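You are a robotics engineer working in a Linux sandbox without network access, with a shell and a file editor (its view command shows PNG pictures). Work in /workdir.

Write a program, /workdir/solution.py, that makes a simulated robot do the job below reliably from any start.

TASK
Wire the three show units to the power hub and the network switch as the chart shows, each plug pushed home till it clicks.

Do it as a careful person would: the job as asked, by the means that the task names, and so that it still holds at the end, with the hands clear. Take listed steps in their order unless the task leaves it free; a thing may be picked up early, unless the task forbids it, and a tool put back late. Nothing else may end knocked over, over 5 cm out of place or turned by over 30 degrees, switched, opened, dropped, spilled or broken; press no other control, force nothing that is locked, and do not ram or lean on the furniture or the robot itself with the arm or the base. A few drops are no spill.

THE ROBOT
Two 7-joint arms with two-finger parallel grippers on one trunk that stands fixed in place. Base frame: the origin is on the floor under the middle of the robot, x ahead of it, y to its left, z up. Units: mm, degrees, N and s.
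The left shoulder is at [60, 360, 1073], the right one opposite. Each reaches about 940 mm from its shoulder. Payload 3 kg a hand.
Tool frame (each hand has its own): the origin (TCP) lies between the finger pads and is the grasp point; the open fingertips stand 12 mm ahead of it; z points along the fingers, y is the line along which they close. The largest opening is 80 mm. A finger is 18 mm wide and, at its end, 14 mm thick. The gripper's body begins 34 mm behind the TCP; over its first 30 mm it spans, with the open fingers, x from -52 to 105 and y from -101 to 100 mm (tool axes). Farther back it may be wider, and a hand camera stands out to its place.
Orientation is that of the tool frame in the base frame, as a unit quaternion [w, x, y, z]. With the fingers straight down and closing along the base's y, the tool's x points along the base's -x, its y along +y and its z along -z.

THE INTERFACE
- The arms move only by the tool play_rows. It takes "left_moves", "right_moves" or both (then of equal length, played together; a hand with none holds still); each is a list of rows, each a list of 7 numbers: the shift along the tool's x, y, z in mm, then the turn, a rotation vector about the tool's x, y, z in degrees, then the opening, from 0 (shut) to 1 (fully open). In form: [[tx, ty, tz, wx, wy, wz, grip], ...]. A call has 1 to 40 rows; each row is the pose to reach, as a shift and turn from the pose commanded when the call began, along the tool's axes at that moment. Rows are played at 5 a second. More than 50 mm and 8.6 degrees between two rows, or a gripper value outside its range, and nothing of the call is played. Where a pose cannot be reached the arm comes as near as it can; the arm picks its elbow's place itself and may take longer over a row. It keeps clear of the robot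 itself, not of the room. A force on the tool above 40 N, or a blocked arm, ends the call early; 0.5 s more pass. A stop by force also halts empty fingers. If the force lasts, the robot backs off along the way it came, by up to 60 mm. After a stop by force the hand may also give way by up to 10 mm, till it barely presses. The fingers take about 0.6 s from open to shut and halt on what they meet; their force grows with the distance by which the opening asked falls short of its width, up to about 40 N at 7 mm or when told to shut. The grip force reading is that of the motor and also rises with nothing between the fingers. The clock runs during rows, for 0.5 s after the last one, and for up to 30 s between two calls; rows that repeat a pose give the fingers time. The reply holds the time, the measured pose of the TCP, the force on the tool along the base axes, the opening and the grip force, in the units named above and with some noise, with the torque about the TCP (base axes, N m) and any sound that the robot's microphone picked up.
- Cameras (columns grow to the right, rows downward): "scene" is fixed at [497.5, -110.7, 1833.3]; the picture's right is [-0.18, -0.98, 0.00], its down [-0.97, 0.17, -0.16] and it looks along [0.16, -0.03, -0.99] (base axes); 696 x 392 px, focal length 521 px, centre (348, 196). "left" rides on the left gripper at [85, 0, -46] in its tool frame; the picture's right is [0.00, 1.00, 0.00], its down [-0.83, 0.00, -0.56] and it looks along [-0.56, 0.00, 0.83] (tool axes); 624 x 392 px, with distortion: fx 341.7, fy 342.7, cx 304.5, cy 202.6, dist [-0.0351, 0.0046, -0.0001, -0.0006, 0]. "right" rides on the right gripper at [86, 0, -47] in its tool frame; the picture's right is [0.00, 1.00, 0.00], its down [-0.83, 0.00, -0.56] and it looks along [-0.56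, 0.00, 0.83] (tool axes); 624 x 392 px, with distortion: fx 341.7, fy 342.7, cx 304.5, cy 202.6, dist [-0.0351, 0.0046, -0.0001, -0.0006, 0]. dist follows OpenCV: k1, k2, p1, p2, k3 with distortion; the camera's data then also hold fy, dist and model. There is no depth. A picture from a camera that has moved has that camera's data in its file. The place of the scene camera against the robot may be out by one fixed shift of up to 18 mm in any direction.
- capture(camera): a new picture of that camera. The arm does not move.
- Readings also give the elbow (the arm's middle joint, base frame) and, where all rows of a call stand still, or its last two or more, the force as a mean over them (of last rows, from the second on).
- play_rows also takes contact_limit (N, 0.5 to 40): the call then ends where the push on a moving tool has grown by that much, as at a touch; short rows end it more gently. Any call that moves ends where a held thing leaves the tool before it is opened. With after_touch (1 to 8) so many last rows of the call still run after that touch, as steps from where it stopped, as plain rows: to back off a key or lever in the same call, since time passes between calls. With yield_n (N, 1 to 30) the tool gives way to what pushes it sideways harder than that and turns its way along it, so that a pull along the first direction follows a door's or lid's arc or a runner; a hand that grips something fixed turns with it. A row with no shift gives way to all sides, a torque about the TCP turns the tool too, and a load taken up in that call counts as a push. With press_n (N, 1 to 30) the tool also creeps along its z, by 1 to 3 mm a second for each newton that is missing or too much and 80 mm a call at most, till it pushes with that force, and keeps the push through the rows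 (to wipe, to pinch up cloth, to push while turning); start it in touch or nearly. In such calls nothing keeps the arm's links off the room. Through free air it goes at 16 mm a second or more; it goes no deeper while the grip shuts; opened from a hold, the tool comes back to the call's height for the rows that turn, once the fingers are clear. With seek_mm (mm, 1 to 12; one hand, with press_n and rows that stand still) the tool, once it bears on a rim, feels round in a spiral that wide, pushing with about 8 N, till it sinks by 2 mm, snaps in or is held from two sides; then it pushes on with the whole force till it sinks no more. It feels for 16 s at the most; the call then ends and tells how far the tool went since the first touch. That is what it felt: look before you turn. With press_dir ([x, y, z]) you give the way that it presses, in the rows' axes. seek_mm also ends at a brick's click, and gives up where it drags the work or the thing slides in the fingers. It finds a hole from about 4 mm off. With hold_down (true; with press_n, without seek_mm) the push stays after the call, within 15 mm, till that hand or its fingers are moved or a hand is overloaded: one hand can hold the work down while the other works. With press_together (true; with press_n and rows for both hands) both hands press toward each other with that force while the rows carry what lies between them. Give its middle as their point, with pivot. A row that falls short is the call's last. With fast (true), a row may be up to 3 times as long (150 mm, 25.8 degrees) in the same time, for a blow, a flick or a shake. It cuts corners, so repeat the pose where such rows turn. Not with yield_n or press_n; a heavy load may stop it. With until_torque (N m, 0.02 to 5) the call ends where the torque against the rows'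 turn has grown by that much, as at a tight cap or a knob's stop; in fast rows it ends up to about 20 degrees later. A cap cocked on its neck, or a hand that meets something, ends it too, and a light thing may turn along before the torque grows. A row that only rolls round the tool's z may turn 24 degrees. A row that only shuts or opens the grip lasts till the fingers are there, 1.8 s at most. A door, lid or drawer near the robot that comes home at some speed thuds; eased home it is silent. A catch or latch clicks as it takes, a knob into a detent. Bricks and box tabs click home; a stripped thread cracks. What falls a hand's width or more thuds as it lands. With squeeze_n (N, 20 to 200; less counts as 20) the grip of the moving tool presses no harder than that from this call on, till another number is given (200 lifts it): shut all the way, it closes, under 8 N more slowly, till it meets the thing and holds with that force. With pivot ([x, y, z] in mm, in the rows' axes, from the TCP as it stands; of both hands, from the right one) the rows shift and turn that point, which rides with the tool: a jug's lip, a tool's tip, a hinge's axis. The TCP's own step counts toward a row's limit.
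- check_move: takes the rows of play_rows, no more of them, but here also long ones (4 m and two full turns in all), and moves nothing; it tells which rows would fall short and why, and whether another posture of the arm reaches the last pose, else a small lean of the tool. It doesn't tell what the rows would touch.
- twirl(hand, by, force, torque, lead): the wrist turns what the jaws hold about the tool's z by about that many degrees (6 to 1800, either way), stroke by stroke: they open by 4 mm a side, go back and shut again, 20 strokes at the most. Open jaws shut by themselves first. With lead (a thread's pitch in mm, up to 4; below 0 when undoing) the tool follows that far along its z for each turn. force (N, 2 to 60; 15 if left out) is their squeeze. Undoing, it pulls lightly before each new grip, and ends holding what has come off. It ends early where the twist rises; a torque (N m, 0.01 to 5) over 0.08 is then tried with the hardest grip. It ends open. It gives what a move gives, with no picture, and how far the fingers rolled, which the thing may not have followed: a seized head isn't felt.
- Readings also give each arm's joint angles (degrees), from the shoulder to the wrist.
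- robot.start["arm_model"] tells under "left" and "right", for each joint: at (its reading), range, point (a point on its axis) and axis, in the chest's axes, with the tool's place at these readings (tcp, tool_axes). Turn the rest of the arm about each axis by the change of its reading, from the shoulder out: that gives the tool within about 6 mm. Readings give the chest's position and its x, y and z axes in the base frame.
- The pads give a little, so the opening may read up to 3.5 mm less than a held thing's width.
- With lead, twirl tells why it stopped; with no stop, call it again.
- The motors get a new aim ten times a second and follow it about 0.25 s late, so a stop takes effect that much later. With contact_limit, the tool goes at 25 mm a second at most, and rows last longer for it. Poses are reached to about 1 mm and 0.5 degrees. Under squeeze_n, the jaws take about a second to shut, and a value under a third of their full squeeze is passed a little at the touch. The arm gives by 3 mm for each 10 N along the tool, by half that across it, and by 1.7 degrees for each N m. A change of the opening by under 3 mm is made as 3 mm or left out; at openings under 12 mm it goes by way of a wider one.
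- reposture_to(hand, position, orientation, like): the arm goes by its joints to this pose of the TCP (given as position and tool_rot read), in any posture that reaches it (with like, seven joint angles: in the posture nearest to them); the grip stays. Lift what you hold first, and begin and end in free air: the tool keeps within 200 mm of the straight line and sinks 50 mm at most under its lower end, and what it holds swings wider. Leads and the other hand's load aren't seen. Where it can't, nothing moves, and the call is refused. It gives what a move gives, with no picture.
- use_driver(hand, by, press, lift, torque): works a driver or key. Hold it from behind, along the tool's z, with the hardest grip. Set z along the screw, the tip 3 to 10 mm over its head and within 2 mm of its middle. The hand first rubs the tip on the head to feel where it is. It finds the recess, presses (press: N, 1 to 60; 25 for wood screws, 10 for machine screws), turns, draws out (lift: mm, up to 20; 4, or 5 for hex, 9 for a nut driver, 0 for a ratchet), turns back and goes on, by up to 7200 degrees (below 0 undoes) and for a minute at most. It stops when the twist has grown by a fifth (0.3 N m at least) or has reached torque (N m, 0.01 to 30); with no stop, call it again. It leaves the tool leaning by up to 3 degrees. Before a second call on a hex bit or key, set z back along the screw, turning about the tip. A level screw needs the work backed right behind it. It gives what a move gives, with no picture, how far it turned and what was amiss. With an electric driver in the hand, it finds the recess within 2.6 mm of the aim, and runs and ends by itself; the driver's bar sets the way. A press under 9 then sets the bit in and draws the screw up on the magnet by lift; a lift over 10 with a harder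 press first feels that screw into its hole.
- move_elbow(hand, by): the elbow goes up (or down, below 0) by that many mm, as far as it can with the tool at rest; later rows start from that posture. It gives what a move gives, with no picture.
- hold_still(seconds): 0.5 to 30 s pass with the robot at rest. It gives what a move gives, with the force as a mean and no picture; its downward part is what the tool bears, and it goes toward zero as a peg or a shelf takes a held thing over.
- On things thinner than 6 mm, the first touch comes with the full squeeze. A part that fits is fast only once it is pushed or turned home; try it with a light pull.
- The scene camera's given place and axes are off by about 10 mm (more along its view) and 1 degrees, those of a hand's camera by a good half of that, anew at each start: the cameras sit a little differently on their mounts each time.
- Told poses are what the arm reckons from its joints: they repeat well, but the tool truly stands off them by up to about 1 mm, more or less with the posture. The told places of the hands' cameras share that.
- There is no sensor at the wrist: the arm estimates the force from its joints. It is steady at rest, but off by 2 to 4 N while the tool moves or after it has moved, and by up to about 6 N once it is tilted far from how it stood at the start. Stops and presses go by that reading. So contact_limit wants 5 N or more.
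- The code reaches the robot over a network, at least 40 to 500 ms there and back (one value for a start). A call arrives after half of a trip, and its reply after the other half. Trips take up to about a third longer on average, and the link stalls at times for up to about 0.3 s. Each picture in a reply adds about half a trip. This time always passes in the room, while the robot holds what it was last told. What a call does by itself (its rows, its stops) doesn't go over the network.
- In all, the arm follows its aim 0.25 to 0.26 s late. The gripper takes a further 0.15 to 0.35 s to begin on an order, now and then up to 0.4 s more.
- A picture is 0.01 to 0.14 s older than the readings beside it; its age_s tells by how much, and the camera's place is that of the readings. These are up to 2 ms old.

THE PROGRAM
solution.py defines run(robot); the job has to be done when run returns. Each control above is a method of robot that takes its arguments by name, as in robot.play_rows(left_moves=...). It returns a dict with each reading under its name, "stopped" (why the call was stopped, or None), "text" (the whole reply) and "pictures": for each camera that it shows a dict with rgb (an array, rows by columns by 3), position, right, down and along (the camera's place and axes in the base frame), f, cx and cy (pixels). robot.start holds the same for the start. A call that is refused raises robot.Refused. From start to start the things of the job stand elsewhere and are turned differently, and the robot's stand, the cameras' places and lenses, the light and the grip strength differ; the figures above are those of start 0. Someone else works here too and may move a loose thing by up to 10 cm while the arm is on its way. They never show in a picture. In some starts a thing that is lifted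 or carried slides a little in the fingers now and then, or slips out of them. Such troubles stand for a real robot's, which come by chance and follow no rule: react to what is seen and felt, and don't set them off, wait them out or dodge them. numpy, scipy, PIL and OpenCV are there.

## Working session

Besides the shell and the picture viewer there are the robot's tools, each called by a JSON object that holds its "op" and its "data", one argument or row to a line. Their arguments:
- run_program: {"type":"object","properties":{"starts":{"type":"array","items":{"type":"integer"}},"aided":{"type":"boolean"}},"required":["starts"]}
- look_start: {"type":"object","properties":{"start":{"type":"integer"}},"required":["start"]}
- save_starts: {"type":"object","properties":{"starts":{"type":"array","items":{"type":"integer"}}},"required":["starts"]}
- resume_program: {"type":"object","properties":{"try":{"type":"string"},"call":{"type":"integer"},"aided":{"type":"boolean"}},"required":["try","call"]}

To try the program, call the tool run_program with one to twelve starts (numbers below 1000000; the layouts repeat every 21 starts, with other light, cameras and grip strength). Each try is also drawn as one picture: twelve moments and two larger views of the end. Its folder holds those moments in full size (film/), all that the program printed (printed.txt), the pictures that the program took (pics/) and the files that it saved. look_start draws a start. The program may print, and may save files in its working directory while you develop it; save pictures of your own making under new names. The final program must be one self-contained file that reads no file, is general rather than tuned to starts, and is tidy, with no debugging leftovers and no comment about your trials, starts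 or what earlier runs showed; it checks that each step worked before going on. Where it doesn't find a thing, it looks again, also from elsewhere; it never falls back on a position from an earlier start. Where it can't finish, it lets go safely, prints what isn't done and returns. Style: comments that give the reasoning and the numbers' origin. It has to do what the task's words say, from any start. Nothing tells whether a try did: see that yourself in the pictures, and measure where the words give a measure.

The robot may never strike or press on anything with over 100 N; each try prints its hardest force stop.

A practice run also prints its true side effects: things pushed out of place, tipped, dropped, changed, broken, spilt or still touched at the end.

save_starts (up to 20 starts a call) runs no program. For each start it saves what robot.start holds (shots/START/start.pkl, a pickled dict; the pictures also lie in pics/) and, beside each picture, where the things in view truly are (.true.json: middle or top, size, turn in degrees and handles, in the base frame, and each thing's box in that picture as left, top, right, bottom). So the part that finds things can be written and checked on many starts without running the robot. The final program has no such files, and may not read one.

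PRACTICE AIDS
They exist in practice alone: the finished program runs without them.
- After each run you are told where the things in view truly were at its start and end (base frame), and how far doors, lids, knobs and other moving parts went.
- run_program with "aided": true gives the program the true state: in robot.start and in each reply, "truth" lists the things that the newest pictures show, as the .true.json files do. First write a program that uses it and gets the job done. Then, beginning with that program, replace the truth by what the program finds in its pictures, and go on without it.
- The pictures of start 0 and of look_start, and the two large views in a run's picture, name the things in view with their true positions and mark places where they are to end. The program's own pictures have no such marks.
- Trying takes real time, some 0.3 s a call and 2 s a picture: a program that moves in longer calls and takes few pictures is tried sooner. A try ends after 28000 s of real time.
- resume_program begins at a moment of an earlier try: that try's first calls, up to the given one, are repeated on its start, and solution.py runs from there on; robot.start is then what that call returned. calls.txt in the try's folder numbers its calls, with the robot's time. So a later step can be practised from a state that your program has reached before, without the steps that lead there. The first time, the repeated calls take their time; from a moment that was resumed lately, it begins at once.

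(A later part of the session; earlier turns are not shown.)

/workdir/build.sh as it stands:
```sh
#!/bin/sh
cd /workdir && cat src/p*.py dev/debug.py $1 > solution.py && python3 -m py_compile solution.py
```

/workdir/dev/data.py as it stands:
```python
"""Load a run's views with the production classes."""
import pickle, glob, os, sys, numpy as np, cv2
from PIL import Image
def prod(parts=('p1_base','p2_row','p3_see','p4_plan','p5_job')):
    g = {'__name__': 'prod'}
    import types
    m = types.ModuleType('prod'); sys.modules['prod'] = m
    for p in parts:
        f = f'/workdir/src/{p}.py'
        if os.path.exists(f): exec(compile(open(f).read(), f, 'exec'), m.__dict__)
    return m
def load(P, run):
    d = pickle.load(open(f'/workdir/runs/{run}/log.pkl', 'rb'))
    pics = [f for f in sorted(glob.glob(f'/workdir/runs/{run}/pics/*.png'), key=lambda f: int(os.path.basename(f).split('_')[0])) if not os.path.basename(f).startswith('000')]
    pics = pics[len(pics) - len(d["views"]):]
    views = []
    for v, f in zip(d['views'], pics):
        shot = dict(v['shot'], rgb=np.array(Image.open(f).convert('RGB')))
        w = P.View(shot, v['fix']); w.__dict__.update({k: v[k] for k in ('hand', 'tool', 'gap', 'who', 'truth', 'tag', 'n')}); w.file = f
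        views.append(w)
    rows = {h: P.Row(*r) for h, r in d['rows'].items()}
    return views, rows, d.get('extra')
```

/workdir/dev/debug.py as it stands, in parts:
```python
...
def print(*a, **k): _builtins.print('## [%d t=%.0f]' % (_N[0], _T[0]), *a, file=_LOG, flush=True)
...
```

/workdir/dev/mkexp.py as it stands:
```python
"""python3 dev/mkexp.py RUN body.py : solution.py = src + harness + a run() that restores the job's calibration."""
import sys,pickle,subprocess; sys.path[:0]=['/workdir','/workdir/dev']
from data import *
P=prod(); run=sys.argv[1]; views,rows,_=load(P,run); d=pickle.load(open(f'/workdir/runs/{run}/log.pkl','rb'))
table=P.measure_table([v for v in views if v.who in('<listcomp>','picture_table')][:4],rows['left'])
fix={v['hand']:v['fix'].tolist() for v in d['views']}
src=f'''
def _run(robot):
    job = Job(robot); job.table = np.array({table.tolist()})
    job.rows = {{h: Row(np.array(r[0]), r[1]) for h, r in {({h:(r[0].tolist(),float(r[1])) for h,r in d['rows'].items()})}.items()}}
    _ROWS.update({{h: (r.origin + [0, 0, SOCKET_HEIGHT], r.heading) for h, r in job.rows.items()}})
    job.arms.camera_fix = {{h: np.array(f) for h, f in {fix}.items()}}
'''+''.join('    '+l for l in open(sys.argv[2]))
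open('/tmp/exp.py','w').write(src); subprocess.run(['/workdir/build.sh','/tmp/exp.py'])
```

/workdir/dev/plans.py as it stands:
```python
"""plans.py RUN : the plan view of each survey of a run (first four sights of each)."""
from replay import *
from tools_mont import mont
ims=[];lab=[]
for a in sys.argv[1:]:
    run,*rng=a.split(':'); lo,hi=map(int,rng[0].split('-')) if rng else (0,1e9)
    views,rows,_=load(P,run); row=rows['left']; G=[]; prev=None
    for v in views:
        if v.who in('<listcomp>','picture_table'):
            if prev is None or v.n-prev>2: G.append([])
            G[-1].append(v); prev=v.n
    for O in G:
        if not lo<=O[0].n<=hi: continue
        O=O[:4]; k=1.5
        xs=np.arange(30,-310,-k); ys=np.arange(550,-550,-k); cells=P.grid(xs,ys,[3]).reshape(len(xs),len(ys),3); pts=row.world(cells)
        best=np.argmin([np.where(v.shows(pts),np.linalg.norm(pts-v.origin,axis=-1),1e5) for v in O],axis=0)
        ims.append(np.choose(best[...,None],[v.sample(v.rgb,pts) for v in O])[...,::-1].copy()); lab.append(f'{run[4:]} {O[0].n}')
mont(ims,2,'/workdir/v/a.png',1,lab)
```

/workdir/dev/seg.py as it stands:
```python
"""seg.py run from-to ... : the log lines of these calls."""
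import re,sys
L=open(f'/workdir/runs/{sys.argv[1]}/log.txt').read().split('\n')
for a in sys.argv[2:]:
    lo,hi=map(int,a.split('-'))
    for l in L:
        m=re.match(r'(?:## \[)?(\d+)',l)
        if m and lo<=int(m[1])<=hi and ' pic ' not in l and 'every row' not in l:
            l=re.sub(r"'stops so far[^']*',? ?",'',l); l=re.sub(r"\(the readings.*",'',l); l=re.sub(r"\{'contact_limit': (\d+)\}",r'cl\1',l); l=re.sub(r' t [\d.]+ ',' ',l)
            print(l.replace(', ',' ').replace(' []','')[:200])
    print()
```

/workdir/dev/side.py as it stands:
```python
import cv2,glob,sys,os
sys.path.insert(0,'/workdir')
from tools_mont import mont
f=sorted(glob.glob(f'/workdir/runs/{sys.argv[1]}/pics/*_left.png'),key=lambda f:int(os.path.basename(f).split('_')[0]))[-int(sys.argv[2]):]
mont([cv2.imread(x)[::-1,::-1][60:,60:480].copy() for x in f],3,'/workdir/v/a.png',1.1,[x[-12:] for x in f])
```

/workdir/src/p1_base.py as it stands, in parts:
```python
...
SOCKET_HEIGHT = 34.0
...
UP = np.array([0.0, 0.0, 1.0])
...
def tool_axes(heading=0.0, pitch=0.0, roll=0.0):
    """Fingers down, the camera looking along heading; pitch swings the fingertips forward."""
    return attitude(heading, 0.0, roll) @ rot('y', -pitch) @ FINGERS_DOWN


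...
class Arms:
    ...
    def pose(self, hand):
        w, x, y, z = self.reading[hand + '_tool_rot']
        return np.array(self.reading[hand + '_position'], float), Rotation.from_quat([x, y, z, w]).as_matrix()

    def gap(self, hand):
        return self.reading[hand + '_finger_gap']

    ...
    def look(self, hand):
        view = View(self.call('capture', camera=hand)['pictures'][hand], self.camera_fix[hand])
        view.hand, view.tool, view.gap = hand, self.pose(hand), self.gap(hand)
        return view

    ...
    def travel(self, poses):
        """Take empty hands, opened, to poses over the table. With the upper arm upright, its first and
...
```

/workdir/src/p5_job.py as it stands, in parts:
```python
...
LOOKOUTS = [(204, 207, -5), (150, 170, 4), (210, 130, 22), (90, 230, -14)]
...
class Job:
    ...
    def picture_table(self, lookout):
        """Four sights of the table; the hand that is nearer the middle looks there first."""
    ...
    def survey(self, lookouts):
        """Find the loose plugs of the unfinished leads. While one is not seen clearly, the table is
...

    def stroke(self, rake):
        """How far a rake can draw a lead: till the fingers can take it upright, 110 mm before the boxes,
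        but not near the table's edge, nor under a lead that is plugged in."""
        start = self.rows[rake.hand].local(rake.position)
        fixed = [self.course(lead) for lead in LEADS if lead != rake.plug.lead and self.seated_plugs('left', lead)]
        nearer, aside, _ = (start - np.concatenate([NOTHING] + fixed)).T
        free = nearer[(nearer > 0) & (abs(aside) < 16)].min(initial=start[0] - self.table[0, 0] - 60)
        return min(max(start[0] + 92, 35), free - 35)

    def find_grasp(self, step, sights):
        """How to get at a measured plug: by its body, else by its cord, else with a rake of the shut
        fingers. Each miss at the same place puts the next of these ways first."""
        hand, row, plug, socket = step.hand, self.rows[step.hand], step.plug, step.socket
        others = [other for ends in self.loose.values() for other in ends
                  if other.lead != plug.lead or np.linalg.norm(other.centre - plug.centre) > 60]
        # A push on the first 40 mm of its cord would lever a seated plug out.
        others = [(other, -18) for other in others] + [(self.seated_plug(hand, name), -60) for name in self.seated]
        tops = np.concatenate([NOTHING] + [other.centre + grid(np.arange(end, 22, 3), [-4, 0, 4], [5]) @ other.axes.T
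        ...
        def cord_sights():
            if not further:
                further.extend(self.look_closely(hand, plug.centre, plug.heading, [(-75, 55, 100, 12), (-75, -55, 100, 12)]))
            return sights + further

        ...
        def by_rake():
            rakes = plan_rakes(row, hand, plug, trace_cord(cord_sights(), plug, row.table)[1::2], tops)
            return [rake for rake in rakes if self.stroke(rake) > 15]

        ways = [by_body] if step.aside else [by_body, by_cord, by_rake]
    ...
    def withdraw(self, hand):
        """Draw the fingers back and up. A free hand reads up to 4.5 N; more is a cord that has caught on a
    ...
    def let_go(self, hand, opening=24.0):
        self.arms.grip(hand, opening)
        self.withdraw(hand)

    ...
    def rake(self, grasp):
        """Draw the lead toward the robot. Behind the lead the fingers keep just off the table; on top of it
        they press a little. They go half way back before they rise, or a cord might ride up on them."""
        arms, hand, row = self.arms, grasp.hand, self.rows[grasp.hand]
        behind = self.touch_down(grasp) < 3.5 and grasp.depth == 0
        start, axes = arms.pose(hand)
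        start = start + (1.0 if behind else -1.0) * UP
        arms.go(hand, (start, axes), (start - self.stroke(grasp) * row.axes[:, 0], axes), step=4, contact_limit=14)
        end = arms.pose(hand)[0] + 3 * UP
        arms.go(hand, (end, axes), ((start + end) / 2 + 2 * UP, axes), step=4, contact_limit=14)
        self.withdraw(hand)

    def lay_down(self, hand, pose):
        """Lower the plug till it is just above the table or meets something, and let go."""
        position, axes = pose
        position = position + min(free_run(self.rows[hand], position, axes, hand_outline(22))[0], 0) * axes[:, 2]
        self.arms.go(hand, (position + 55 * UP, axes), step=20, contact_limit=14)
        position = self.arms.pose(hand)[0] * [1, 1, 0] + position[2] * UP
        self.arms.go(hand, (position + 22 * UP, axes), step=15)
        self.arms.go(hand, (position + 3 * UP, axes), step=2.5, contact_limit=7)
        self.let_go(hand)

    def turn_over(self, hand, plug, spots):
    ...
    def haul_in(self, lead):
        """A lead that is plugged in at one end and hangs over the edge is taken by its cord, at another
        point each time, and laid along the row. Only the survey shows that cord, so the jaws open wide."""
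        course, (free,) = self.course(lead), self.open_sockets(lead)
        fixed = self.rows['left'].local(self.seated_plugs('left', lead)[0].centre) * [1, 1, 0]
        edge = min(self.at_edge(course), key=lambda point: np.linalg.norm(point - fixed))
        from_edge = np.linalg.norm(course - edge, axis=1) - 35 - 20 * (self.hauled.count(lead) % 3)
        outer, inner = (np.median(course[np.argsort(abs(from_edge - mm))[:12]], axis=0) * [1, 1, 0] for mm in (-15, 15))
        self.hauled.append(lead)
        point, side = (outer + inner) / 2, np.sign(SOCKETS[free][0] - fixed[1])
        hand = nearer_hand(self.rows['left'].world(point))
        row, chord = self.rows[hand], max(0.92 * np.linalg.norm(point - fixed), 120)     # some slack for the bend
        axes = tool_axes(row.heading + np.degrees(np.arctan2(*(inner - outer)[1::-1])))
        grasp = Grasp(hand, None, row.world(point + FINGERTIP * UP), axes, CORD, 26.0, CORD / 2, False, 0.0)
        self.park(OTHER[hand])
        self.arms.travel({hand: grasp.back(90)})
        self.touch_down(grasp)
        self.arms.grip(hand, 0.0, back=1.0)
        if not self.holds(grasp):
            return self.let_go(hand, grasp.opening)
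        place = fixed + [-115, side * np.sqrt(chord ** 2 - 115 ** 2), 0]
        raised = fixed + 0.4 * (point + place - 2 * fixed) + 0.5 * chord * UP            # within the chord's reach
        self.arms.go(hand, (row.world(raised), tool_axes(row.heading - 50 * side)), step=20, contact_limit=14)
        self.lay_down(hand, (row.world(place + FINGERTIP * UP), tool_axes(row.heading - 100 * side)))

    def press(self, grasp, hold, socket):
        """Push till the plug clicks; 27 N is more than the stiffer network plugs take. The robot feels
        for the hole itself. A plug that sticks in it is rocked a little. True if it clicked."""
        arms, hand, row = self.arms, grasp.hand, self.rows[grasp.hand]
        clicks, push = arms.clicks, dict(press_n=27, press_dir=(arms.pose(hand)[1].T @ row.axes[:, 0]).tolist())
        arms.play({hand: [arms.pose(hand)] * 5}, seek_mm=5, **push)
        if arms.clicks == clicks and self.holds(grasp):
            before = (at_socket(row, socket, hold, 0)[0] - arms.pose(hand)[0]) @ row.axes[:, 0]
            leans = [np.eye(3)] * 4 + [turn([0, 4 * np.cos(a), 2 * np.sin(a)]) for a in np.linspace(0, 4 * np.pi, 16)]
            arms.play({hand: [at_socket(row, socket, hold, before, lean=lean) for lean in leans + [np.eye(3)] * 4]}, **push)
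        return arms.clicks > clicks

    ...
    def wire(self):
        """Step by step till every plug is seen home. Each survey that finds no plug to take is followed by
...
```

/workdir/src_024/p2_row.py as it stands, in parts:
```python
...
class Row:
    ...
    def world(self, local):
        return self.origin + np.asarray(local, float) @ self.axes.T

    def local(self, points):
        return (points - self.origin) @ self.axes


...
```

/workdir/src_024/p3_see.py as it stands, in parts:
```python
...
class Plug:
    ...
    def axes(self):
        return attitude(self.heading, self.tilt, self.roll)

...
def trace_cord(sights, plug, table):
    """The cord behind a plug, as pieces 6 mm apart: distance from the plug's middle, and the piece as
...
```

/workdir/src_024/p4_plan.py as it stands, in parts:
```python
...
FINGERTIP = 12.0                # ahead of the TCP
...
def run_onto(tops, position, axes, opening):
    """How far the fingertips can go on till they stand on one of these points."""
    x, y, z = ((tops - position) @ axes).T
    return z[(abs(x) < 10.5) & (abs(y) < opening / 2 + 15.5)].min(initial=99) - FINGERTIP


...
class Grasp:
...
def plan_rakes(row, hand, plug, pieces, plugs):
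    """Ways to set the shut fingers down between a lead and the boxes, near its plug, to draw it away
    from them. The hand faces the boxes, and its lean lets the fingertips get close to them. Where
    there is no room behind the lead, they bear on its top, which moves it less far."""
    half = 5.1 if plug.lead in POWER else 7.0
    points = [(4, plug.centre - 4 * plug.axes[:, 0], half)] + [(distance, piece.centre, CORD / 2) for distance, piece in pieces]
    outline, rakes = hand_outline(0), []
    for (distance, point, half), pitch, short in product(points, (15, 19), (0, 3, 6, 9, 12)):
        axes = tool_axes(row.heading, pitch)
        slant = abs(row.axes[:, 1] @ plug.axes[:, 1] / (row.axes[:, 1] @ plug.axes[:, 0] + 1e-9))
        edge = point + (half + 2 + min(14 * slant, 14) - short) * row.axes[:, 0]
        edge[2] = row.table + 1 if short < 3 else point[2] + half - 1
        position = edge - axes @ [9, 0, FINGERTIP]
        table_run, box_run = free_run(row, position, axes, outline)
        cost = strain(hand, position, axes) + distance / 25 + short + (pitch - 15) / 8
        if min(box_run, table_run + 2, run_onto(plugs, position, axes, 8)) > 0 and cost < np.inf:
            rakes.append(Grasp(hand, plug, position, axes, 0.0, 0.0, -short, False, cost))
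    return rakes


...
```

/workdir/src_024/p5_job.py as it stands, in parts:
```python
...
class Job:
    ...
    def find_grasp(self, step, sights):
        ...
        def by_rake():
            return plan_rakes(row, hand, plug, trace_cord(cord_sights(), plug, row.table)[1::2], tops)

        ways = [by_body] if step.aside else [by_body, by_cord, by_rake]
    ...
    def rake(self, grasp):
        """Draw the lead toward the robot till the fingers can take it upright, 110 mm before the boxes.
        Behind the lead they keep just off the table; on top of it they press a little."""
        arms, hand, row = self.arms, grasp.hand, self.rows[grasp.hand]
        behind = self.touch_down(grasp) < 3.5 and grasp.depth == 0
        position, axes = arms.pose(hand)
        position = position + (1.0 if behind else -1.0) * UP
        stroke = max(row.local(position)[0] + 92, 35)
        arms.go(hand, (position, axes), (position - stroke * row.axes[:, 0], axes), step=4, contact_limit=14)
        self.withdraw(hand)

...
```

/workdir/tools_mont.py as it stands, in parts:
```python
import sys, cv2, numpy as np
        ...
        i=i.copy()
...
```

```bash
cd /workdir; python3 - <<'E'
def sub(f,a,b):
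    s=open(f).read(); assert s.count(a)==1,(f,a,s.count(a)); open(f,'w').write(s.replace(a,b))
s=open('src/p5_job.py').read()
a=s.index('    def stroke(self, rake):'); b=s.index('    def find_grasp(')
open('src/p5_job.py','w').write(s[:a]+s[b:])
sub('src/p5_job.py','''            rakes = plan_rakes(row, hand, plug, trace_cord(cord_sights(), plug, row.table)[1::2], tops)
            return [rake for rake in rakes if self.stroke(rake) > 15]
''','''            return plan_rakes(row, hand, plug, trace_cord(cord_sights(), plug, row.table)[1::2], tops)
''')
sub('src/p5_job.py','''        """Draw the lead toward the robot. Behind the lead the fingers keep just off the table; on top of it
        they press a little. They go half way back before they rise, or a cord might ride up on them."""''',
'''        """Draw the lead toward the robot till the fingers can take it upright, 110 mm before the boxes.
        Behind the lead they keep just off the table; on top of it they press a little. They go most of the
        way back before they rise, or a cord that they have pushed aside would ride up on them."""''')
sub('src/p5_job.py','''        arms.go(hand, (start, axes), (start - self.stroke(grasp) * row.axes[:, 0], axes), step=4, contact_limit=14)
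        end = arms.pose(hand)[0] + 3 * UP
        arms.go(hand, (end, axes), ((start + end) / 2 + 2 * UP, axes), step=4, contact_limit=14)
''','''        stroke = max(row.local(start)[0] + 92, 35) * row.axes[:, 0]
        arms.go(hand, (start, axes), (start - stroke, axes), step=4, contact_limit=14)
        back = start - 0.2 * stroke + 4 * UP
        arms.go(hand, (arms.pose(hand)[0] + 4 * UP, axes), (back, axes), step=4, contact_limit=14)
''')
sub('src/p4_plan.py','''    there is no room behind the lead, they bear on its top, which moves it less far."""''',
'''    there is no room behind the lead, they bear on its top, which moves it less far. There is no raking
    in the front half of the table, whence it would sweep other leads over the edge."""''')
sub('src/p4_plan.py','''        if min(box_run, table_run + 2, run_onto(plugs, position, axes, 8)) > 0 and cost < np.inf:''',
'''        if min(box_run, table_run + 2, run_onto(plugs, position, axes, 8), row.local(position)[0] + 135) > 0 and cost < np.inf:''')
sub('src/p5_job.py','''        place = fixed + [-115, side * np.sqrt(chord ** 2 - 115 ** 2), 0]
        raised = fixed + 0.4 * (point + place - 2 * fixed) + 0.5 * chord * UP            # within the chord's reach
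        self.arms.go(hand, (row.world(raised), tool_axes(row.heading - 50 * side)), step=20, contact_limit=14)
        self.lay_down(hand, (row.world(place + FINGERTIP * UP), tool_axes(row.heading - 100 * side)))
''','''        depth = min(0.7 * chord, 135)
        place = fixed + [-depth, side * np.sqrt(chord ** 2 - depth ** 2), 0]
        lifts = [(row.world(fixed + 0.6 * (below - fixed) + 0.7 * chord * UP), tool_axes(row.heading - swing * side, -30))
                 for below, swing in ((point, 10), (place, 115))]                        # within the chord's reach
        self.arms.go(hand, *lifts, step=20, contact_limit=14)
        self.lay_down(hand, (row.world(place + (FINGERTIP + 3) * UP), tool_axes(row.heading - 105 * side)), 70.0)
''')
sub('src/p5_job.py','''    def lay_down(self, hand, pose):''','''    def lay_down(self, hand, pose, opening=24.0):''')
sub('src/p5_job.py','''        self.arms.go(hand, (position + 3 * UP, axes), step=2.5, contact_limit=7)
        self.let_go(hand)
''','''        self.arms.go(hand, (position + 3 * UP, axes), step=2.5, contact_limit=7)
        self.let_go(hand, opening)
''')
E
cat > /tmp/body.py <<'E'
arms = job.arms
job.clicked = {'hub 12 V','hub 19 V','server power','server network','node network','node power'}; job.seated = set(job.clicked)
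job.survey(LOOKOUTS[:1])
job.park = lambda h: arms.travel({'left': (np.array([600., 230., 960.]), tool_axes(-90, 55))})
go = arms.go
def spy(hand, *p, **k):
    if len(p) == 2 and k.get('contact_limit') == 14:
        go(hand, p[0], **k); arms.look('left'); p = p[1:]
    r = go(hand, *p, **k)
    if arms.gap('right') < 25 or arms.gap('right') > 60: arms.look('left')
    return r
arms.go = spy
job.haul_in('green')
E
python3 dev/mkexp.py 024_start209 /tmp/body.py
```

```text
(no output)
```

{"op": "resume_program", "data": {
  "try": "024_start209",
  "call": 309
}}

```text
start 209: the program ran to its end; ended at 667 s after 25 calls; force stops 0; side effects: none; picture: runs/026_start209/film.png
truly, at the start (base frame, mm): red power lead middle [753.0, 133.0, 743.0]; red power plug middle [765.0, 310.0, 745.0], turned -1.0 degrees; red power plug middle [735.0, -44.0, 745.0], turned 175.0 degrees; blue network lead middle [602.0, -211.0, 743.0]; blue network plug middle [623.0, -389.0, 746.0], turned -173.0 degrees; blue network plug middle [581.0, -32.0, 746.0], turned 7.0 degrees; white power lead middle [725.0, 186.0, 743.0]; white power plug middle [690.0, 3.0, 745.0], turned 168.0 degrees; white power plug middle [748.0, 370.0, 745.0], turned -6.0 degrees; yellow network lead middle [662.0, -198.0, 743.0]; yellow network plug middle [664.0, 59.0, 746.0], turned -1.0 degrees; yellow network plug middle [660.0, -456.0, 746.0], turned 179.0 degrees; black power lead middle [706.0, -17.0, 742.0]; black power plug middle [656.0, 274.0, 745.0], turned 10.0 degrees; black power plug middle [756.0, -309.0, 745.0], turned -170.0 degrees; green network lead middle [728.0, -336.0, 743.0]
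truly, at the end (base frame, mm): red power lead middle [704.0, 102.0, 762.0]; red power plug middle [788.0, 190.0, 774.0], turned -90.0 degrees; red power plug middle [788.0, 64.0, 774.0], turned -90.0 degrees; blue network lead middle [601.0, -211.0, 743.0]; blue network plug middle [623.0, -389.0, 746.0], turned -172.0 degrees; blue network plug middle [581.0, -32.0, 746.0], turned 7.0 degrees; white power lead middle [709.0, 45.0, 759.0]; white power plug middle [788.0, -76.0, 774.0], turned -90.0 degrees; white power plug middle [788.0, 150.0, 774.0], turned -90.0 degrees; yellow network lead middle [665.0, -160.0, 749.0]; yellow network plug middle [790.0, 16.0, 775.0], turned -90.0 degrees; yellow network plug middle [658.0, -409.0, 746.0], turned -172.0 degrees; black power lead middle [702.0, -13.0, 742.0]; black power plug middle [656.0, 277.0, 745.0], turned 9.0 degrees; black power plug middle [690.0, -299.0, 745.0], turned 159.0 degrees; green network lead middle [696.0, -253.0, 776.0]
```

```bash
cd /workdir; cut -c1-170 runs/026_start209/log.txt | grep -v pic; python3 dev/side.py 026_start209 6
```

```text
7 <lambda> left  t 627.0 [599.5, 231.4, 960.7] F [2.4, 0.4, -1.4] gap 80.0  Jl7,14,-8,66,-133
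8 haul_in right  t 630.0 [565.7, -145.2, 843.7] F [0.1, 0.4, -1.6] gap 79.6  Jr75,34,-51,43,-0
9 spy right  t 631.8 [566.0, -144.7, 792.5] F [-1.4, 0.2, -0.6] gap 26.5  Jr69,40,-44,48,-4
10 spy right  t 633.4 [566.0, -144.8, 774.9] F [-1.0, 0.8, 0.9] gap 26.5  Jr68,42,-42,51,-6
11 spy right {'contact_limit': 8} t 636.4 [566.8, -145.5, 752.4] F [-0.5, 0.8, 4.1] gap 26.5  Jr66,45,-39,53,-6
12 haul_in right  t 638.2 [566.0, -144.6, 752.3] F [0.0, 2.1, 0.7] gap 3.7  Jr66,45,-39,53,-6
13 spy right {'contact_limit': 14} t 645.5 [655.9, -137.1, 884.5] F [-1.2, -1.1, 0.3] gap 3.7  Jr44,54,-39,31,-6
15 spy right {'contact_limit': 14} t 650.8 [708.2, -216.9, 885.5] F [0.7, -3.5, -2.3] gap 3.7  Jr53,40,-40,-9,-87
17 spy right {'contact_limit': 14} t 656.6 [654.4, -279.4, 810.2] F [-0.2, 2.3, -0.4] gap 3.7  Jr26,34,-18,18,-110
19 spy right  t 658.7 [654.0, -280.3, 777.6] F [0.0, 1.0, -0.5] gap 3.7  Jr26,38,-18,21,-112
21 spy right {'contact_limit': 7} t 661.8 [654.3, -278.8, 758.9] F [0.0, -0.1, -0.5] gap 3.7  Jr25,40,-16,22,-112
23 let_go right  t 664.5 [654.3, -278.8, 759.1] F [0.0, -0.3, -0.6] gap 70.2  Jr25,40,-16,22,-112
24 spy right  t 666.7 [654.4, -279.2, 851.0] F [-0.9, 0.4, -0.8] gap 70.2  Jr29,29,-22,17,-108
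## [25 t=667] END real 70 cpu 2
```

View /workdir/v/a.png

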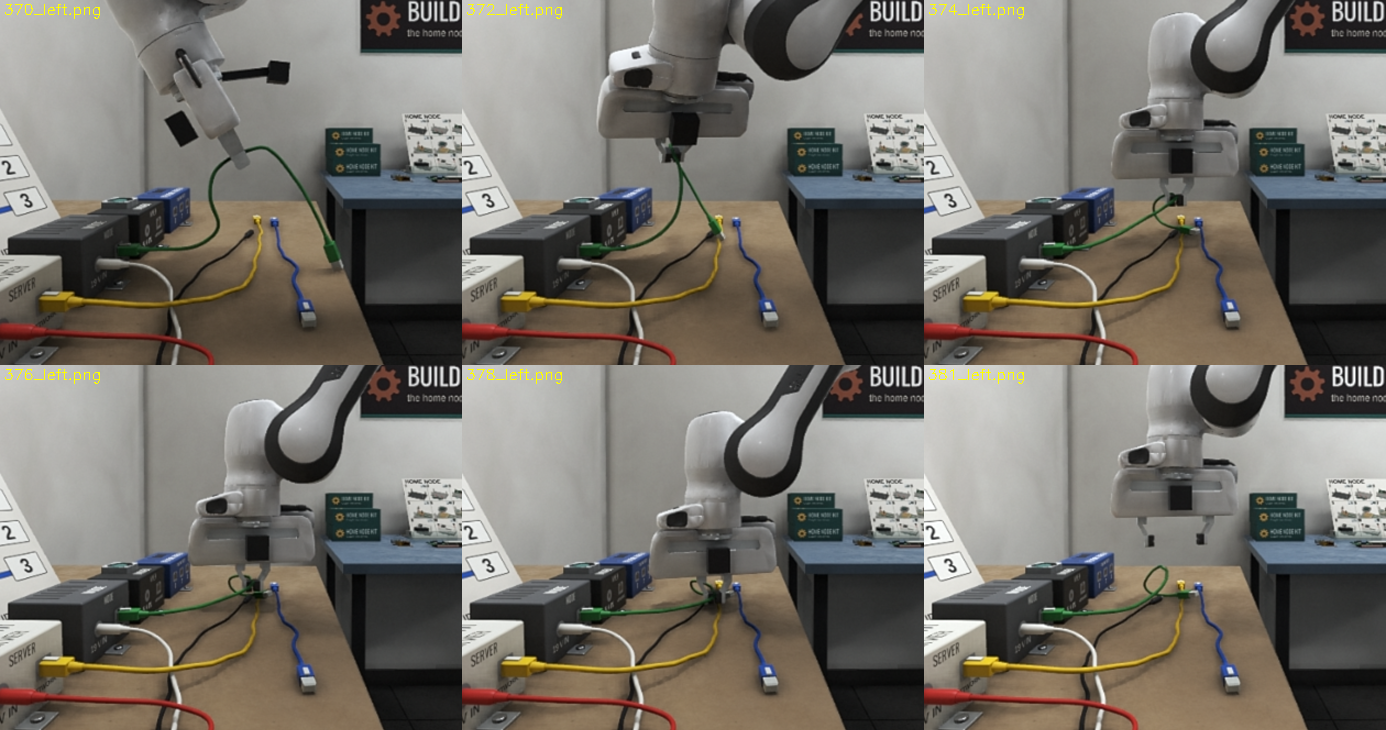

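```bash
cd /workdir; sed -n 262,267p runs/024_start209/calls.txt; cat > /tmp/body.py <<'E'
global MAX_STEPS
arms = job.arms; t0 = robot.start['t']
job.find_sockets = lambda: None
job.clicked = {'hub 12 V','hub 19 V','server power','node network','node power','switch 2'}
if t0 > 600:
    job.clicked = job.clicked - {'switch 2'} | {'server network'}
job.seated = set(job.clicked)
if t0 < 600:
    if arms.pose('right')[0][2] < 770:
        job.withdraw('right')
    else:
        job.rake(Grasp('right', None, np.array([710.0, -303.0, 755.7]), tool_axes(0, 15), 0, 0, 0, False, 0))
    MAX_STEPS = 4
else:
    MAX_STEPS = 5
try: job.wire()
except GiveUp as e: print(e)
job.picture_table(LOOKOUTS[0])
E
python3 dev/mkexp.py 024_start209 /tmp/body.py
```

```text
262 520.7 s check_move
263 525.1 s play_rows
264 526.6 s play_rows
265 529.6 s play_rows
266 532.6 s play_rows
267 534.8 s play_rows
```

{"op": "resume_program", "data": {
  "try": "024_start209",
  "call": 309
}}

```text
start 209: the program ran to its end; ended at 926 s after 149 calls; force stops 0; side effects: none; picture: runs/027_start209/film.png
truly, at the start (base frame, mm): red power lead middle [753.0, 133.0, 743.0]; red power plug middle [765.0, 310.0, 745.0], turned -1.0 degrees; red power plug middle [735.0, -44.0, 745.0], turned 175.0 degrees; blue network lead middle [602.0, -211.0, 743.0]; blue network plug middle [623.0, -389.0, 746.0], turned -173.0 degrees; blue network plug middle [581.0, -32.0, 746.0], turned 7.0 degrees; white power lead middle [725.0, 186.0, 743.0]; white power plug middle [690.0, 3.0, 745.0], turned 168.0 degrees; white power plug middle [748.0, 370.0, 745.0], turned -6.0 degrees; yellow network lead middle [662.0, -198.0, 743.0]; yellow network plug middle [664.0,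 59.0, 746.0], turned -1.0 degrees; yellow network plug middle [660.0, -456.0, 746.0], turned 179.0 degrees; black power lead middle [706.0, -17.0, 742.0]; black power plug middle [656.0, 274.0, 745.0], turned 10.0 degrees; black power plug middle [756.0, -309.0, 745.0], turned -170.0 degrees; green network lead middle [728.0, -336.0, 743.0]
truly, at the end (base frame, mm): red power lead middle [704.0, 102.0, 762.0]; red power plug middle [788.0, 190.0, 774.0], turned -90.0 degrees; red power plug middle [788.0, 64.0, 774.0], turned -90.0 degrees; blue network lead middle [601.0, -211.0, 743.0]; blue network plug middle [622.0, -389.0, 746.0], turned -172.0 degrees; blue network plug middle [581.0, -32.0, 746.0], turned 7.0 degrees; white power lead middle [709.0, 45.0, 759.0]; white power plug middle [788.0, -76.0, 774.0], turned -90.0 degrees; white power plug middle [788.0, 150.0, 774.0], turned -90.0 degrees; yellow network lead middle [665.0, -160.0, 749.0]; yellow network plug middle [789.0, 16.0, 775.0], turned -90.0 degrees; yellow network plug middle [660.0, -409.0, 746.0], turned -172.0 degrees; black power lead middle [648.0, -19.0, 744.0]; black power plug middle [659.0, 271.0, 745.0], turned 9.0 degrees; black power plug middle [572.0, -300.0, 745.0], turned 167.0 degrees; green network lead middle [565.0, -501.0, 743.0]
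```

{"op": "resume_program", "data": {
  "try": "024_start209",
  "call": 266
}}

```text
start 209: the program ran to its end; ended at 793 s after 118 calls; force stops 0; side effects: none; picture: runs/028_start209/film.png
truly, at the start (base frame, mm): red power lead middle [753.0, 133.0, 743.0]; red power plug middle [765.0, 310.0, 745.0], turned -1.0 degrees; red power plug middle [735.0, -44.0, 745.0], turned 175.0 degrees; blue network lead middle [602.0, -211.0, 743.0]; blue network plug middle [623.0, -389.0, 746.0], turned -173.0 degrees; blue network plug middle [581.0, -32.0, 746.0], turned 7.0 degrees; white power lead middle [725.0, 186.0, 743.0]; white power plug middle [690.0, 3.0, 745.0], turned 168.0 degrees; white power plug middle [748.0, 370.0, 745.0], turned -6.0 degrees; yellow network lead middle [662.0, -198.0, 743.0]; yellow network plug middle [664.0, 59.0, 746.0], turned -1.0 degrees; yellow network plug middle [660.0, -456.0, 746.0], turned 179.0 degrees; black power lead middle [706.0, -17.0, 742.0]; black power plug middle [656.0, 274.0, 745.0], turned 10.0 degrees; black power plug middle [756.0, -309.0, 745.0], turned -170.0 degrees; green network lead middle [728.0, -336.0, 743.0]
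truly, at the end (base frame, mm): red power lead middle [705.0, 101.0, 757.0]; red power plug middle [788.0, 190.0, 774.0], turned -90.0 degrees; red power plug middle [788.0, 64.0, 774.0], turned -89.0 degrees; blue network lead middle [602.0, -211.0, 743.0]; blue network plug middle [623.0, -389.0, 746.0], turned -173.0 degrees; blue network plug middle [581.0, -32.0, 746.0], turned 7.0 degrees; white power lead middle [710.0, 45.0, 757.0]; white power plug middle [788.0, 150.0, 774.0], turned -90.0 degrees; yellow network lead middle [665.0, -162.0, 749.0]; yellow network plug middle [790.0, 16.0, 775.0], turned -90.0 degrees; yellow network plug middle [658.0, -412.0, 746.0], turned -170.0 degrees; black power lead middle [691.0, 9.0, 753.0]; black power plug middle [788.0, 230.0, 774.0], turned -90.0 degrees; black power plug middle [788.0, -216.0, 774.0], turned -90.0 degrees; green network lead middle [699.0, -259.0, 760.0]; green network plug middle [789.0, -125.0, 775.0], turned -86.0 degrees
```

{"op": "resume_program", "data": {
  "try": "024_start209",
  "call": 262
}}

```text
start 209: the program ran to its end; ended at 754 s after 107 calls; force stops 0; side effects: none; picture: runs/029_start209/film.png
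truly, at the start (base frame, mm): red power lead middle [753.0, 133.0, 743.0]; red power plug middle [765.0, 310.0, 745.0], turned -1.0 degrees; red power plug middle [735.0, -44.0, 745.0], turned 175.0 degrees; blue network lead middle [602.0, -211.0, 743.0]; blue network plug middle [623.0, -389.0, 746.0], turned -173.0 degrees; blue network plug middle [581.0, -32.0, 746.0], turned 7.0 degrees; white power lead middle [725.0, 186.0, 743.0]; white power plug middle [690.0, 3.0, 745.0], turned 168.0 degrees; white power plug middle [748.0, 370.0, 745.0], turned -6.0 degrees; yellow network lead middle [662.0, -198.0, 743.0]; yellow network plug middle [664.0, 59.0, 746.0], turned -1.0 degrees; yellow network plug middle [660.0, -456.0, 746.0], turned 179.0 degrees; black power lead middle [706.0, -17.0, 742.0]; black power plug middle [656.0, 274.0, 745.0], turned 10.0 degrees; black power plug middle [756.0, -309.0, 745.0], turned -170.0 degrees; green network lead middle [728.0, -336.0, 743.0]
truly, at the end (base frame, mm): red power lead middle [704.0, 102.0, 762.0]; red power plug middle [788.0, 190.0, 774.0], turned -90.0 degrees; red power plug middle [788.0, 64.0, 774.0], turned -90.0 degrees; blue network lead middle [602.0, -211.0, 743.0]; blue network plug middle [623.0, -389.0, 746.0], turned -173.0 degrees; blue network plug middle [581.0, -32.0, 746.0], turned 7.0 degrees; white power lead middle [709.0, 45.0, 759.0]; white power plug middle [788.0, -76.0, 774.0], turned -90.0 degrees; white power plug middle [788.0, 150.0, 774.0], turned -90.0 degrees; yellow network lead middle [665.0, -162.0, 749.0]; yellow network plug middle [790.0, 16.0, 775.0], turned -90.0 degrees; yellow network plug middle [658.0, -411.0, 746.0], turned -170.0 degrees; black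 power lead middle [690.0, 7.0, 753.0]; black power plug middle [788.0, 230.0, 774.0], turned -90.0 degrees; black power plug middle [788.0, -216.0, 774.0], turned -90.0 degrees; green network lead middle [704.0, -256.0, 757.0]
```

```bash
cd /workdir; python3 dev/steps.py 027_start209 028_start209 029_start209 | cut -c1-190; head -12 runs/028_start209/log.txt | cut -c1-150;  head -8 runs/029_start209/log.txt | cut -c1-150; cd dev; python3 plans.py 027_start209
```

```text
== 027_start209
  30 R black[685 -299 744] h-113 m0.37 -> miner power ASIDE | z746.5 t1.2 r0 m0.57 | p11 r0 w10.2 q3.9 D c0.6 gap8.7 lay_down
  54 R green[662 -316 744] h171 m0.40 -> switch 2 | z748.4 t6.5 r-176 m0.75 | p16 r0 w14.0 q4.9 move c10.0 gap13.3 turn_over POP:turn_over touch:turn_over
[88 t=798] unseated node network
  94 R green[590 -349 744] h-5 m0.41 -> switch 2 DRAG | z748.9 t0.5 r-133 m0.83 | p0 r-14 w11.5 q3.3 move c13.3 gap15.6
 114 R green[599 -353 744] h-9 m0.26 -> switch 2 DRAG | z748.7 t-0.1 r-134 m0.81 | p10 r-0 w4.4 q5.0 move c11.2 gap3.5 draw_out lay_down
[137 t=910] too many steps failed
[149 t=925] END real 377 cpu 24
== 028_start209
  16 L black[656 272 744] h99 m0.65 -> hub 5 V DRAG | z745.2 t1.1 r0 m0.79 | p11 r-0 w10.2 q4.5 D c0.0 gap9.0 draw_out touch:push_home SNAP
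  44 R black[665 30 744] h-63 m0.37 -> miner power | z746.5 t0.8 r0 m0.69 | p5 r8 w10.2 q2.0 D c1.8 gap9.0 SNAP
  67 L yellow[646 63 744] h84 m0.34 -> server network | z744.5 t-1.9 r7 m0.47 | p4 r0 w4.4 q1.1 move c16.4 gap3.5 lay_down
  94 L yellow[613 63 744] h91 m0.59 -> server network | z744.9 t-1.2 r1 m0.69 | p9 r-0 w14.0 q4.8 D c0.9 gap13.1 SNAP
[112 t=787] too many steps failed
[118 t=792] END real 777 cpu 16
== 029_start209
  12 R black[663 -302 744] h-106 m0.37 -> miner power | z746.6 t2.7 r0 m0.41 | p3 r0 w10.2 q0.9 move c12.7 gap9.0 lay_down
  36 R black[678 -367 744] h-78 m0.58 -> miner power | z746.0 t1.6 r0 m0.69 | p6 r4 w10.2 q1.4 D c1.4 gap9.0 SNAP
  60 L black[662 253 744] h98 m0.66 -> hub 5 V | z745.2 t1.4 r0 m0.81 | p11 r0 w10.2 q4.5 D c0.0 gap9.0 nosnap SNAP
  84 R yellow[614 62 744] h94 m0.61 -> server network | z745.9 t-1.2 r4 m0.70 | p15 r-0 w14.0 q3.0 D c0.6 gap13.1 SNAP
[101 t=748] too many steps failed
[107 t=753] END real 677 cpu 12
1 withdraw right  t 534.8 [669.4, -303.9, 848.4] F [7.9, -1.7, -7.3] gap 0.0  Jr50,36,-42,51,-30
2 withdraw right  t 536.5 [666.5, -302.1, 785.8] F [-1.1, -1.1, -0.3] gap 0.0  Jr44,43,-34,60,-36
3 withdraw right {'contact_limit': 10} t 538.9 [699.2, -309.6, 783.5] F [0.1, 0.8, -0.7] gap 0.0  Jr41,47,-34,58,-34
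4 withdraw right  t 540.9 [699.1, -309.0, 850.9] F [-1.6, 1.6, -0.8] gap 0.0  Jr47,40,-42,51,-28
5 picture_table left+right  t 542.7 [596.6, 325.3, 945.7] F [0.2, -0.1, -1.4] gap 80.0  Jl33,11,-30,8,-2 Jr71,24,-62,26,-6
6 pic left picture_table
7 pic right picture_table
8 picture_table left+right  t 546.1 [597.5, 41.0, 945.9] F [-0.5, -0.9, -0.2] gap 80.0  Jl49,25,-21,13,22 Jr42,27,-63,27,-35
9 pic left picture_table
10 pic right picture_table
11 picture_table left+right  t 549.8 [651.5, 40.9, 908.2] F [-2.7, 1.7, -1.7] gap 80.0  Jl48,32,-21,13,21 Jr33,33,-52,38,-41
12 pic left picture_table
1 touch_down right  t 525.1 [700.5, -302.8, 794.2] F [-0.5, 0.4, 0.4] gap 0.0  Jr43,46,-35,57,-33
2 touch_down right  t 526.6 [704.4, -302.5, 776.8] F [-0.3, 1.3, 0.0] gap 0.0  Jr41,48,-34,58,-33
3 touch_down right {'contact_limit': 8} t 529.6 [710.6, -303.4, 754.4] F [-0.5, 2.8, -0.4] gap 0.0  Jr39,51,-31,59,-34
4 rake right {'contact_limit': 14} t 532.6 [675.4, -303.0, 755.2] F [1.5, 1.0, -0.1] gap 0.0  Jr40,47,-30,63,-38
5 rake right {'contact_limit': 14} t 535.4 [703.1, -303.9, 759.2] F [-1.2, -0.4, -0.7] gap 0.0  Jr40,50,-32,60,-35
6 withdraw right  t 537.5 [695.6, -303.4, 850.4] F [-0.1, 1.5, -0.8] gap 0.0  Jr48,39,-42,51,-28
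7 picture_table left+right  t 539.3 [596.8, 325.3, 945.6] F [0.9, -1.1, 0.4] gap 80.0  Jl33,11,-30,8,-2 Jr71,23,-61,26,-6
8 pic left picture_table
```

View /workdir/v/a.png

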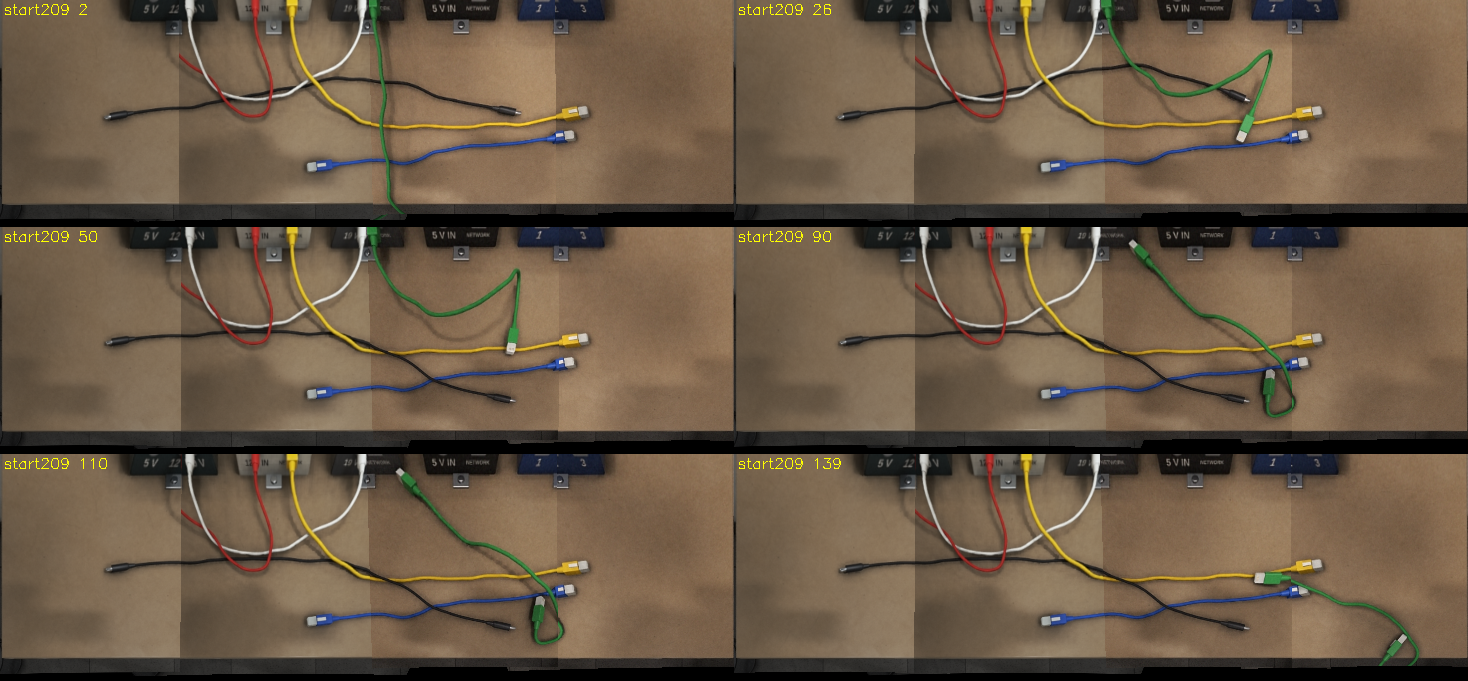

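```bash
cd /workdir; for r in 013 014 015 016 017 019 024; do python3 dev/steps.py $(ls runs | grep "^$r") | awk '/^==/{r=$2} {if (match($0,/ h-?[0-9]+ /)) {h=substr($0,RSTART+2,RLENGTH-3)+0; if (h>122||h<-122) print r, substr($0,1,175)}}'; done; python3 dev/seg.py 027_start209 60-75 | cut -c1-200
```

```text
013_start2  337 L yellow[668 186 744] h151 m0.27 -> server network | z752.2 t-18.9 r91 m0.68 | p-3 r-4 w11.5 q5.0 move c10.4 gap12.2 POP:pick turn_over
013_start20  221 R black[628 0 744] h165 m0.81 -> miner power | z746.9 t-3.1 r0 m0.65 | p7 r-0 w10.2 q5.0 D c0.0 gap8.8 SNAP
013_start20  411 L white[631 153 744] h127 m0.88 -> hub 19 V | z744.7 t-0.2 r0 m0.62 | p4 r-8 w10.2 q2.3 D c5.1 gap8.8 SNAP
013_start4  431 R black[604 -280 745] h-129 m0.68 -> miner power | z744.9 t1.2 r0 m0.68 | p5 r0 w10.2 q3.8 D c3.1 gap8.6 touch:push_home SNAP
013_start9  401 L black[617 189 744] h131 m0.52 -> hub 5 V | z746.0 t-5.1 r0 m0.73 | p5 r0 w10.2 q5.0 D c3.9 gap9.1 SNAP
014_start0  114 L white[589 -104 745] h-126 m0.83 -> node power DRAG | z747.1 t-5.0 r0 m0.52 | p17 r0 w10.2 q5.0 D c3.0 gap9.0 draw_out SNAP
014_start0  257 R yellow[585 -10 745] h134 m0.59 -> server network | z746.0 t-3.2 r-1 m0.67 | p13 r0 w14.0 q4.1 D c0.4 gap13.2 SNAP
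016_start105  188 L white[577 -99 745] h-131 m0.82 -> node power | z746.6 t-3.5 r0 m0.58 | p18 r-0 w10.2 q5.0 D c3.0 gap9.0 SNAP
016_start105  360 R yellow[587 4 745] h124 m0.65 -> server network | z745.4 t-4.1 r1 m0.72 | p12 r-0 w14.0 q4.5 D c0.4 gap13.1 SNAP
017_start147  319 R yellow[585 -5 744] h128 m0.59 -> server network | z745.7 t-3.3 r-0 m0.69 | p13 r-0 w14.0 q4.2 D c0.4 gap12.9 SNAP
017_start151  432 L black[635 134 744] h123 m0.61 -> hub 5 V | z744.1 t0.9 r0 m0.51 | p5 r-8 w10.2 q2.5 D c4.8 gap8.9 SNAP
017_start156  313 R yellow[576 -282 744] h-137 m0.64 -> switch 1 | z746.4 t-2.2 r3 m0.69 | p2 r4 w14.0 q3.2 D c4.5 gap13.1 SNAP
019_start175  676 R green[814 -193 745] h125 m0.14 -> node network cinf | None
024_start191  696 R yellow[546 152 745] h128 m0.72 -> server network | z745.4 t0.2 r0 m0.62 | p10 r0 w4.4 q3.5 move c11.3 gap3.3 lay_down
024_start192  330 R yellow[663 174 745] h138 m0.59 -> server network DRAG | z747.8 t-11.3 r1 m0.72 | p-1 r-8 w14.0 q5.0 move c10.8 gap13.3 draw_out lay_down
024_start192  378 R yellow[651 -131 745] h171 m0.54 -> switch 1 | z747.3 t-2.4 r14 m0.70 | p8 r-0 w14.0 q5.0 D c0.0 gap13.3 SNAP press_again nosnap nosnap nosnap nosnap nosnap nosnap
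024_start193  495 R blue[649 -132 745] h124 m0.74 -> miner network | z747.7 t-2.0 r4 m0.83 | p2 r-8 w14.0 q2.8 D c0.9 gap13.2 SNAP
61 look_closely right  [608.0 -307.6 830.2] F [-0.6 1.0 -1.4] gap 80.0  Jr26,24,-17,11,-171
## [62 t=744] measured green[660.2 -314.5 748.4] h170 t6.5 r-176 m0.75
## [63 t=744] grasp right [665.1 -315.4 754.8] h170 p16 r0 w14.0 q4.9 move c10.0
64 touch_down right  [676.5 -318.0 792.8] F [-0.4 0.8 0.1] gap 21.6  Jr13,43,-12,14,-176
65 touch_down right  [671.0 -316.2 776.6] F [0.5 0.8 -0.7] gap 21.6  Jr13,44,-11,14,-176
66 touch_down right cl8 [665.7 -315.9 754.5] F [0.0 0.6 2.1] gap 21.6 ['touch'] Jr14,46,-12,16,-176
67 pick right  [665.7 -315.9 754.7] F [0.0 0.5 2.2] gap 13.3  Jr14,46,-12,16,-176
68 pick right cl16 [675.6 -317.9 767.3] F [-1.6 -1.5 -0.5] gap 13.1 ['touch'] Jr14,46,-12,15,-176
69 check right ['right hand would fall short: row 12 13 14 15 (row 12: joint 2 5 at its end (1 is at the shoulder); short by 2.0 mm and 5.0 degrees; another postur']
71 turn_over right cl18 [614.8 -353.6 815.5] F [0.8 2.3 -1.6] gap 13.1  Jr40,31,-34,55,-43
72 turn_over right cl18 [598.7 -359.8 830.3] F [0.3 -0.2 -0.3] gap 13.1 ['heard: pop' 'touch'] Jr62,40,-55,52,16
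73 turn_over right  [599.0 -359.3 830.0] F [0.8 0.0 0.0] gap 50.1  Jr62,40,-55,52,16
74 turn_over right  [611.1 -370.9 888.9] F [-0.1 1.0 -0.5] gap 50.1  Jr71,51,-73,51,62
75 park right  [595.9 -525.6 947.5] F [-1.6 1.9 -0.5] gap 80.0  Jr44,28,-65,29,-37
```

```bash
cd /workdir; python3 - <<'E'
s=open('src/p5_job.py').read()
a=s.index('        depth = min(0.7 * chord, 135)'); b=s.index('    def press(self')
s=s[:a]+'''        def at(before, height, swing, pitch):           # the cord taut, and its tail swung toward the free socket
            aside = np.sqrt(max(chord ** 2 - before ** 2 - max(height - SOCKET_HEIGHT, 0) ** 2, 0))
            return row.world(fixed + [-before, side * aside, height]), tool_axes(row.heading - swing * side, pitch)

        # The tail is lifted over the edge and lands far out; the hand then comes back, or the tail would curl up.
        above = row.world(fixed + 0.6 * (point - fixed) + 0.7 * chord * UP), tool_axes(row.heading - 10 * side, -30)
        self.arms.go(hand, above, at(95, 130, 105, -40), at(115, 90, 105, -30), step=20, contact_limit=14)
        self.lay_down(hand, at(min(0.85 * chord, 170), FINGERTIP + 3, 90, 0), 70.0)

'''+s[b:]
s=s.replace('''            return self.let_go(hand, grasp.opening)
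        def at(''','''            return self.let_go(hand, grasp.opening)

        def at(''')
open('src/p5_job.py','w').write(s)
E
python3 dev/mkexp.py 024_start209 /tmp/body.py
```

```text
(no output)
```

{"op": "resume_program", "data": {
  "try": "024_start209",
  "call": 309
}}

```text
start 209: the program ran to its end; ended at 882 s after 127 calls; force stops 0; side effects: none; picture: runs/030_start209/film.png
truly, at the start (base frame, mm): red power lead middle [753.0, 133.0, 743.0]; red power plug middle [765.0, 310.0, 745.0], turned -1.0 degrees; red power plug middle [735.0, -44.0, 745.0], turned 175.0 degrees; blue network lead middle [602.0, -211.0, 743.0]; blue network plug middle [623.0, -389.0, 746.0], turned -173.0 degrees; blue network plug middle [581.0, -32.0, 746.0], turned 7.0 degrees; white power lead middle [725.0, 186.0, 743.0]; white power plug middle [690.0, 3.0, 745.0], turned 168.0 degrees; white power plug middle [748.0, 370.0, 745.0], turned -6.0 degrees; yellow network lead middle [662.0, -198.0, 743.0]; yellow network plug middle [664.0, 59.0, 746.0], turned -1.0 degrees; yellow network plug middle [660.0, -456.0, 746.0], turned 179.0 degrees; black power lead middle [706.0, -17.0, 742.0]; black power plug middle [656.0, 274.0, 745.0], turned 10.0 degrees; black power plug middle [756.0, -309.0, 745.0], turned -170.0 degrees; green network lead middle [728.0, -336.0, 743.0]
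truly, at the end (base frame, mm): red power lead middle [704.0, 102.0, 762.0]; red power plug middle [788.0, 190.0, 774.0], turned -90.0 degrees; red power plug middle [788.0, 64.0, 774.0], turned -90.0 degrees; blue network lead middle [601.0, -208.0, 743.0]; blue network plug middle [621.0, -386.0, 746.0], turned -174.0 degrees; blue network plug middle [580.0, -30.0, 746.0], turned 7.0 degrees; white power lead middle [709.0, 45.0, 759.0]; white power plug middle [788.0, -76.0, 774.0], turned -90.0 degrees; white power plug middle [788.0, 150.0, 774.0], turned -90.0 degrees; yellow network lead middle [695.0, -166.0, 756.0]; yellow network plug middle [789.0, 16.0, 775.0], turned -90.0 degrees; yellow network plug middle [789.0, -350.0, 775.0], turned -90.0 degrees; black power lead middle [693.0, -20.0, 749.0]; black power plug middle [667.0, 254.0, 745.0], turned -16.0 degrees; black power plug middle [788.0, -216.0, 774.0], turned -87.0 degrees; green network lead middle [702.0, -262.0, 757.0]
```

```bash
cd /workdir; python3 dev/steps.py 030_start209 | cut -c1-190; cd dev; python3 plans.py 030_start209
```

```text
== 030_start209
  31 R black[663 -306 744] h-101 m0.41 -> miner power ASIDE | z746.5 t3.1 r0 m0.46 | p7 r-8 w10.2 q1.7 D c1.6 gap8.7 lay_down
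  55 R green[732 -387 744] h-36 m0.68 -> switch 2 | z745.9 t-1.4 r3 m0.79 | p15 r0 w14.0 q3.1 D c0.5 gap13.1 SNAP
  79 R yellow[658 -410 744] h-77 m0.58 -> switch 1 | z746.3 t-0.9 r0 m0.70 | p3 r-11 w14.0 q0.7 D c2.1 gap12.9 SNAP
 103 R black[599 -342 744] h-134 m0.73 -> miner power | z747.1 t-2.7 r0 m0.67 | p1 r8 w10.2 q3.3 D c3.4 gap8.7 touch:push_home SNAP
[121 t=875] too many steps failed
[127 t=881] END real 303 cpu 17
```

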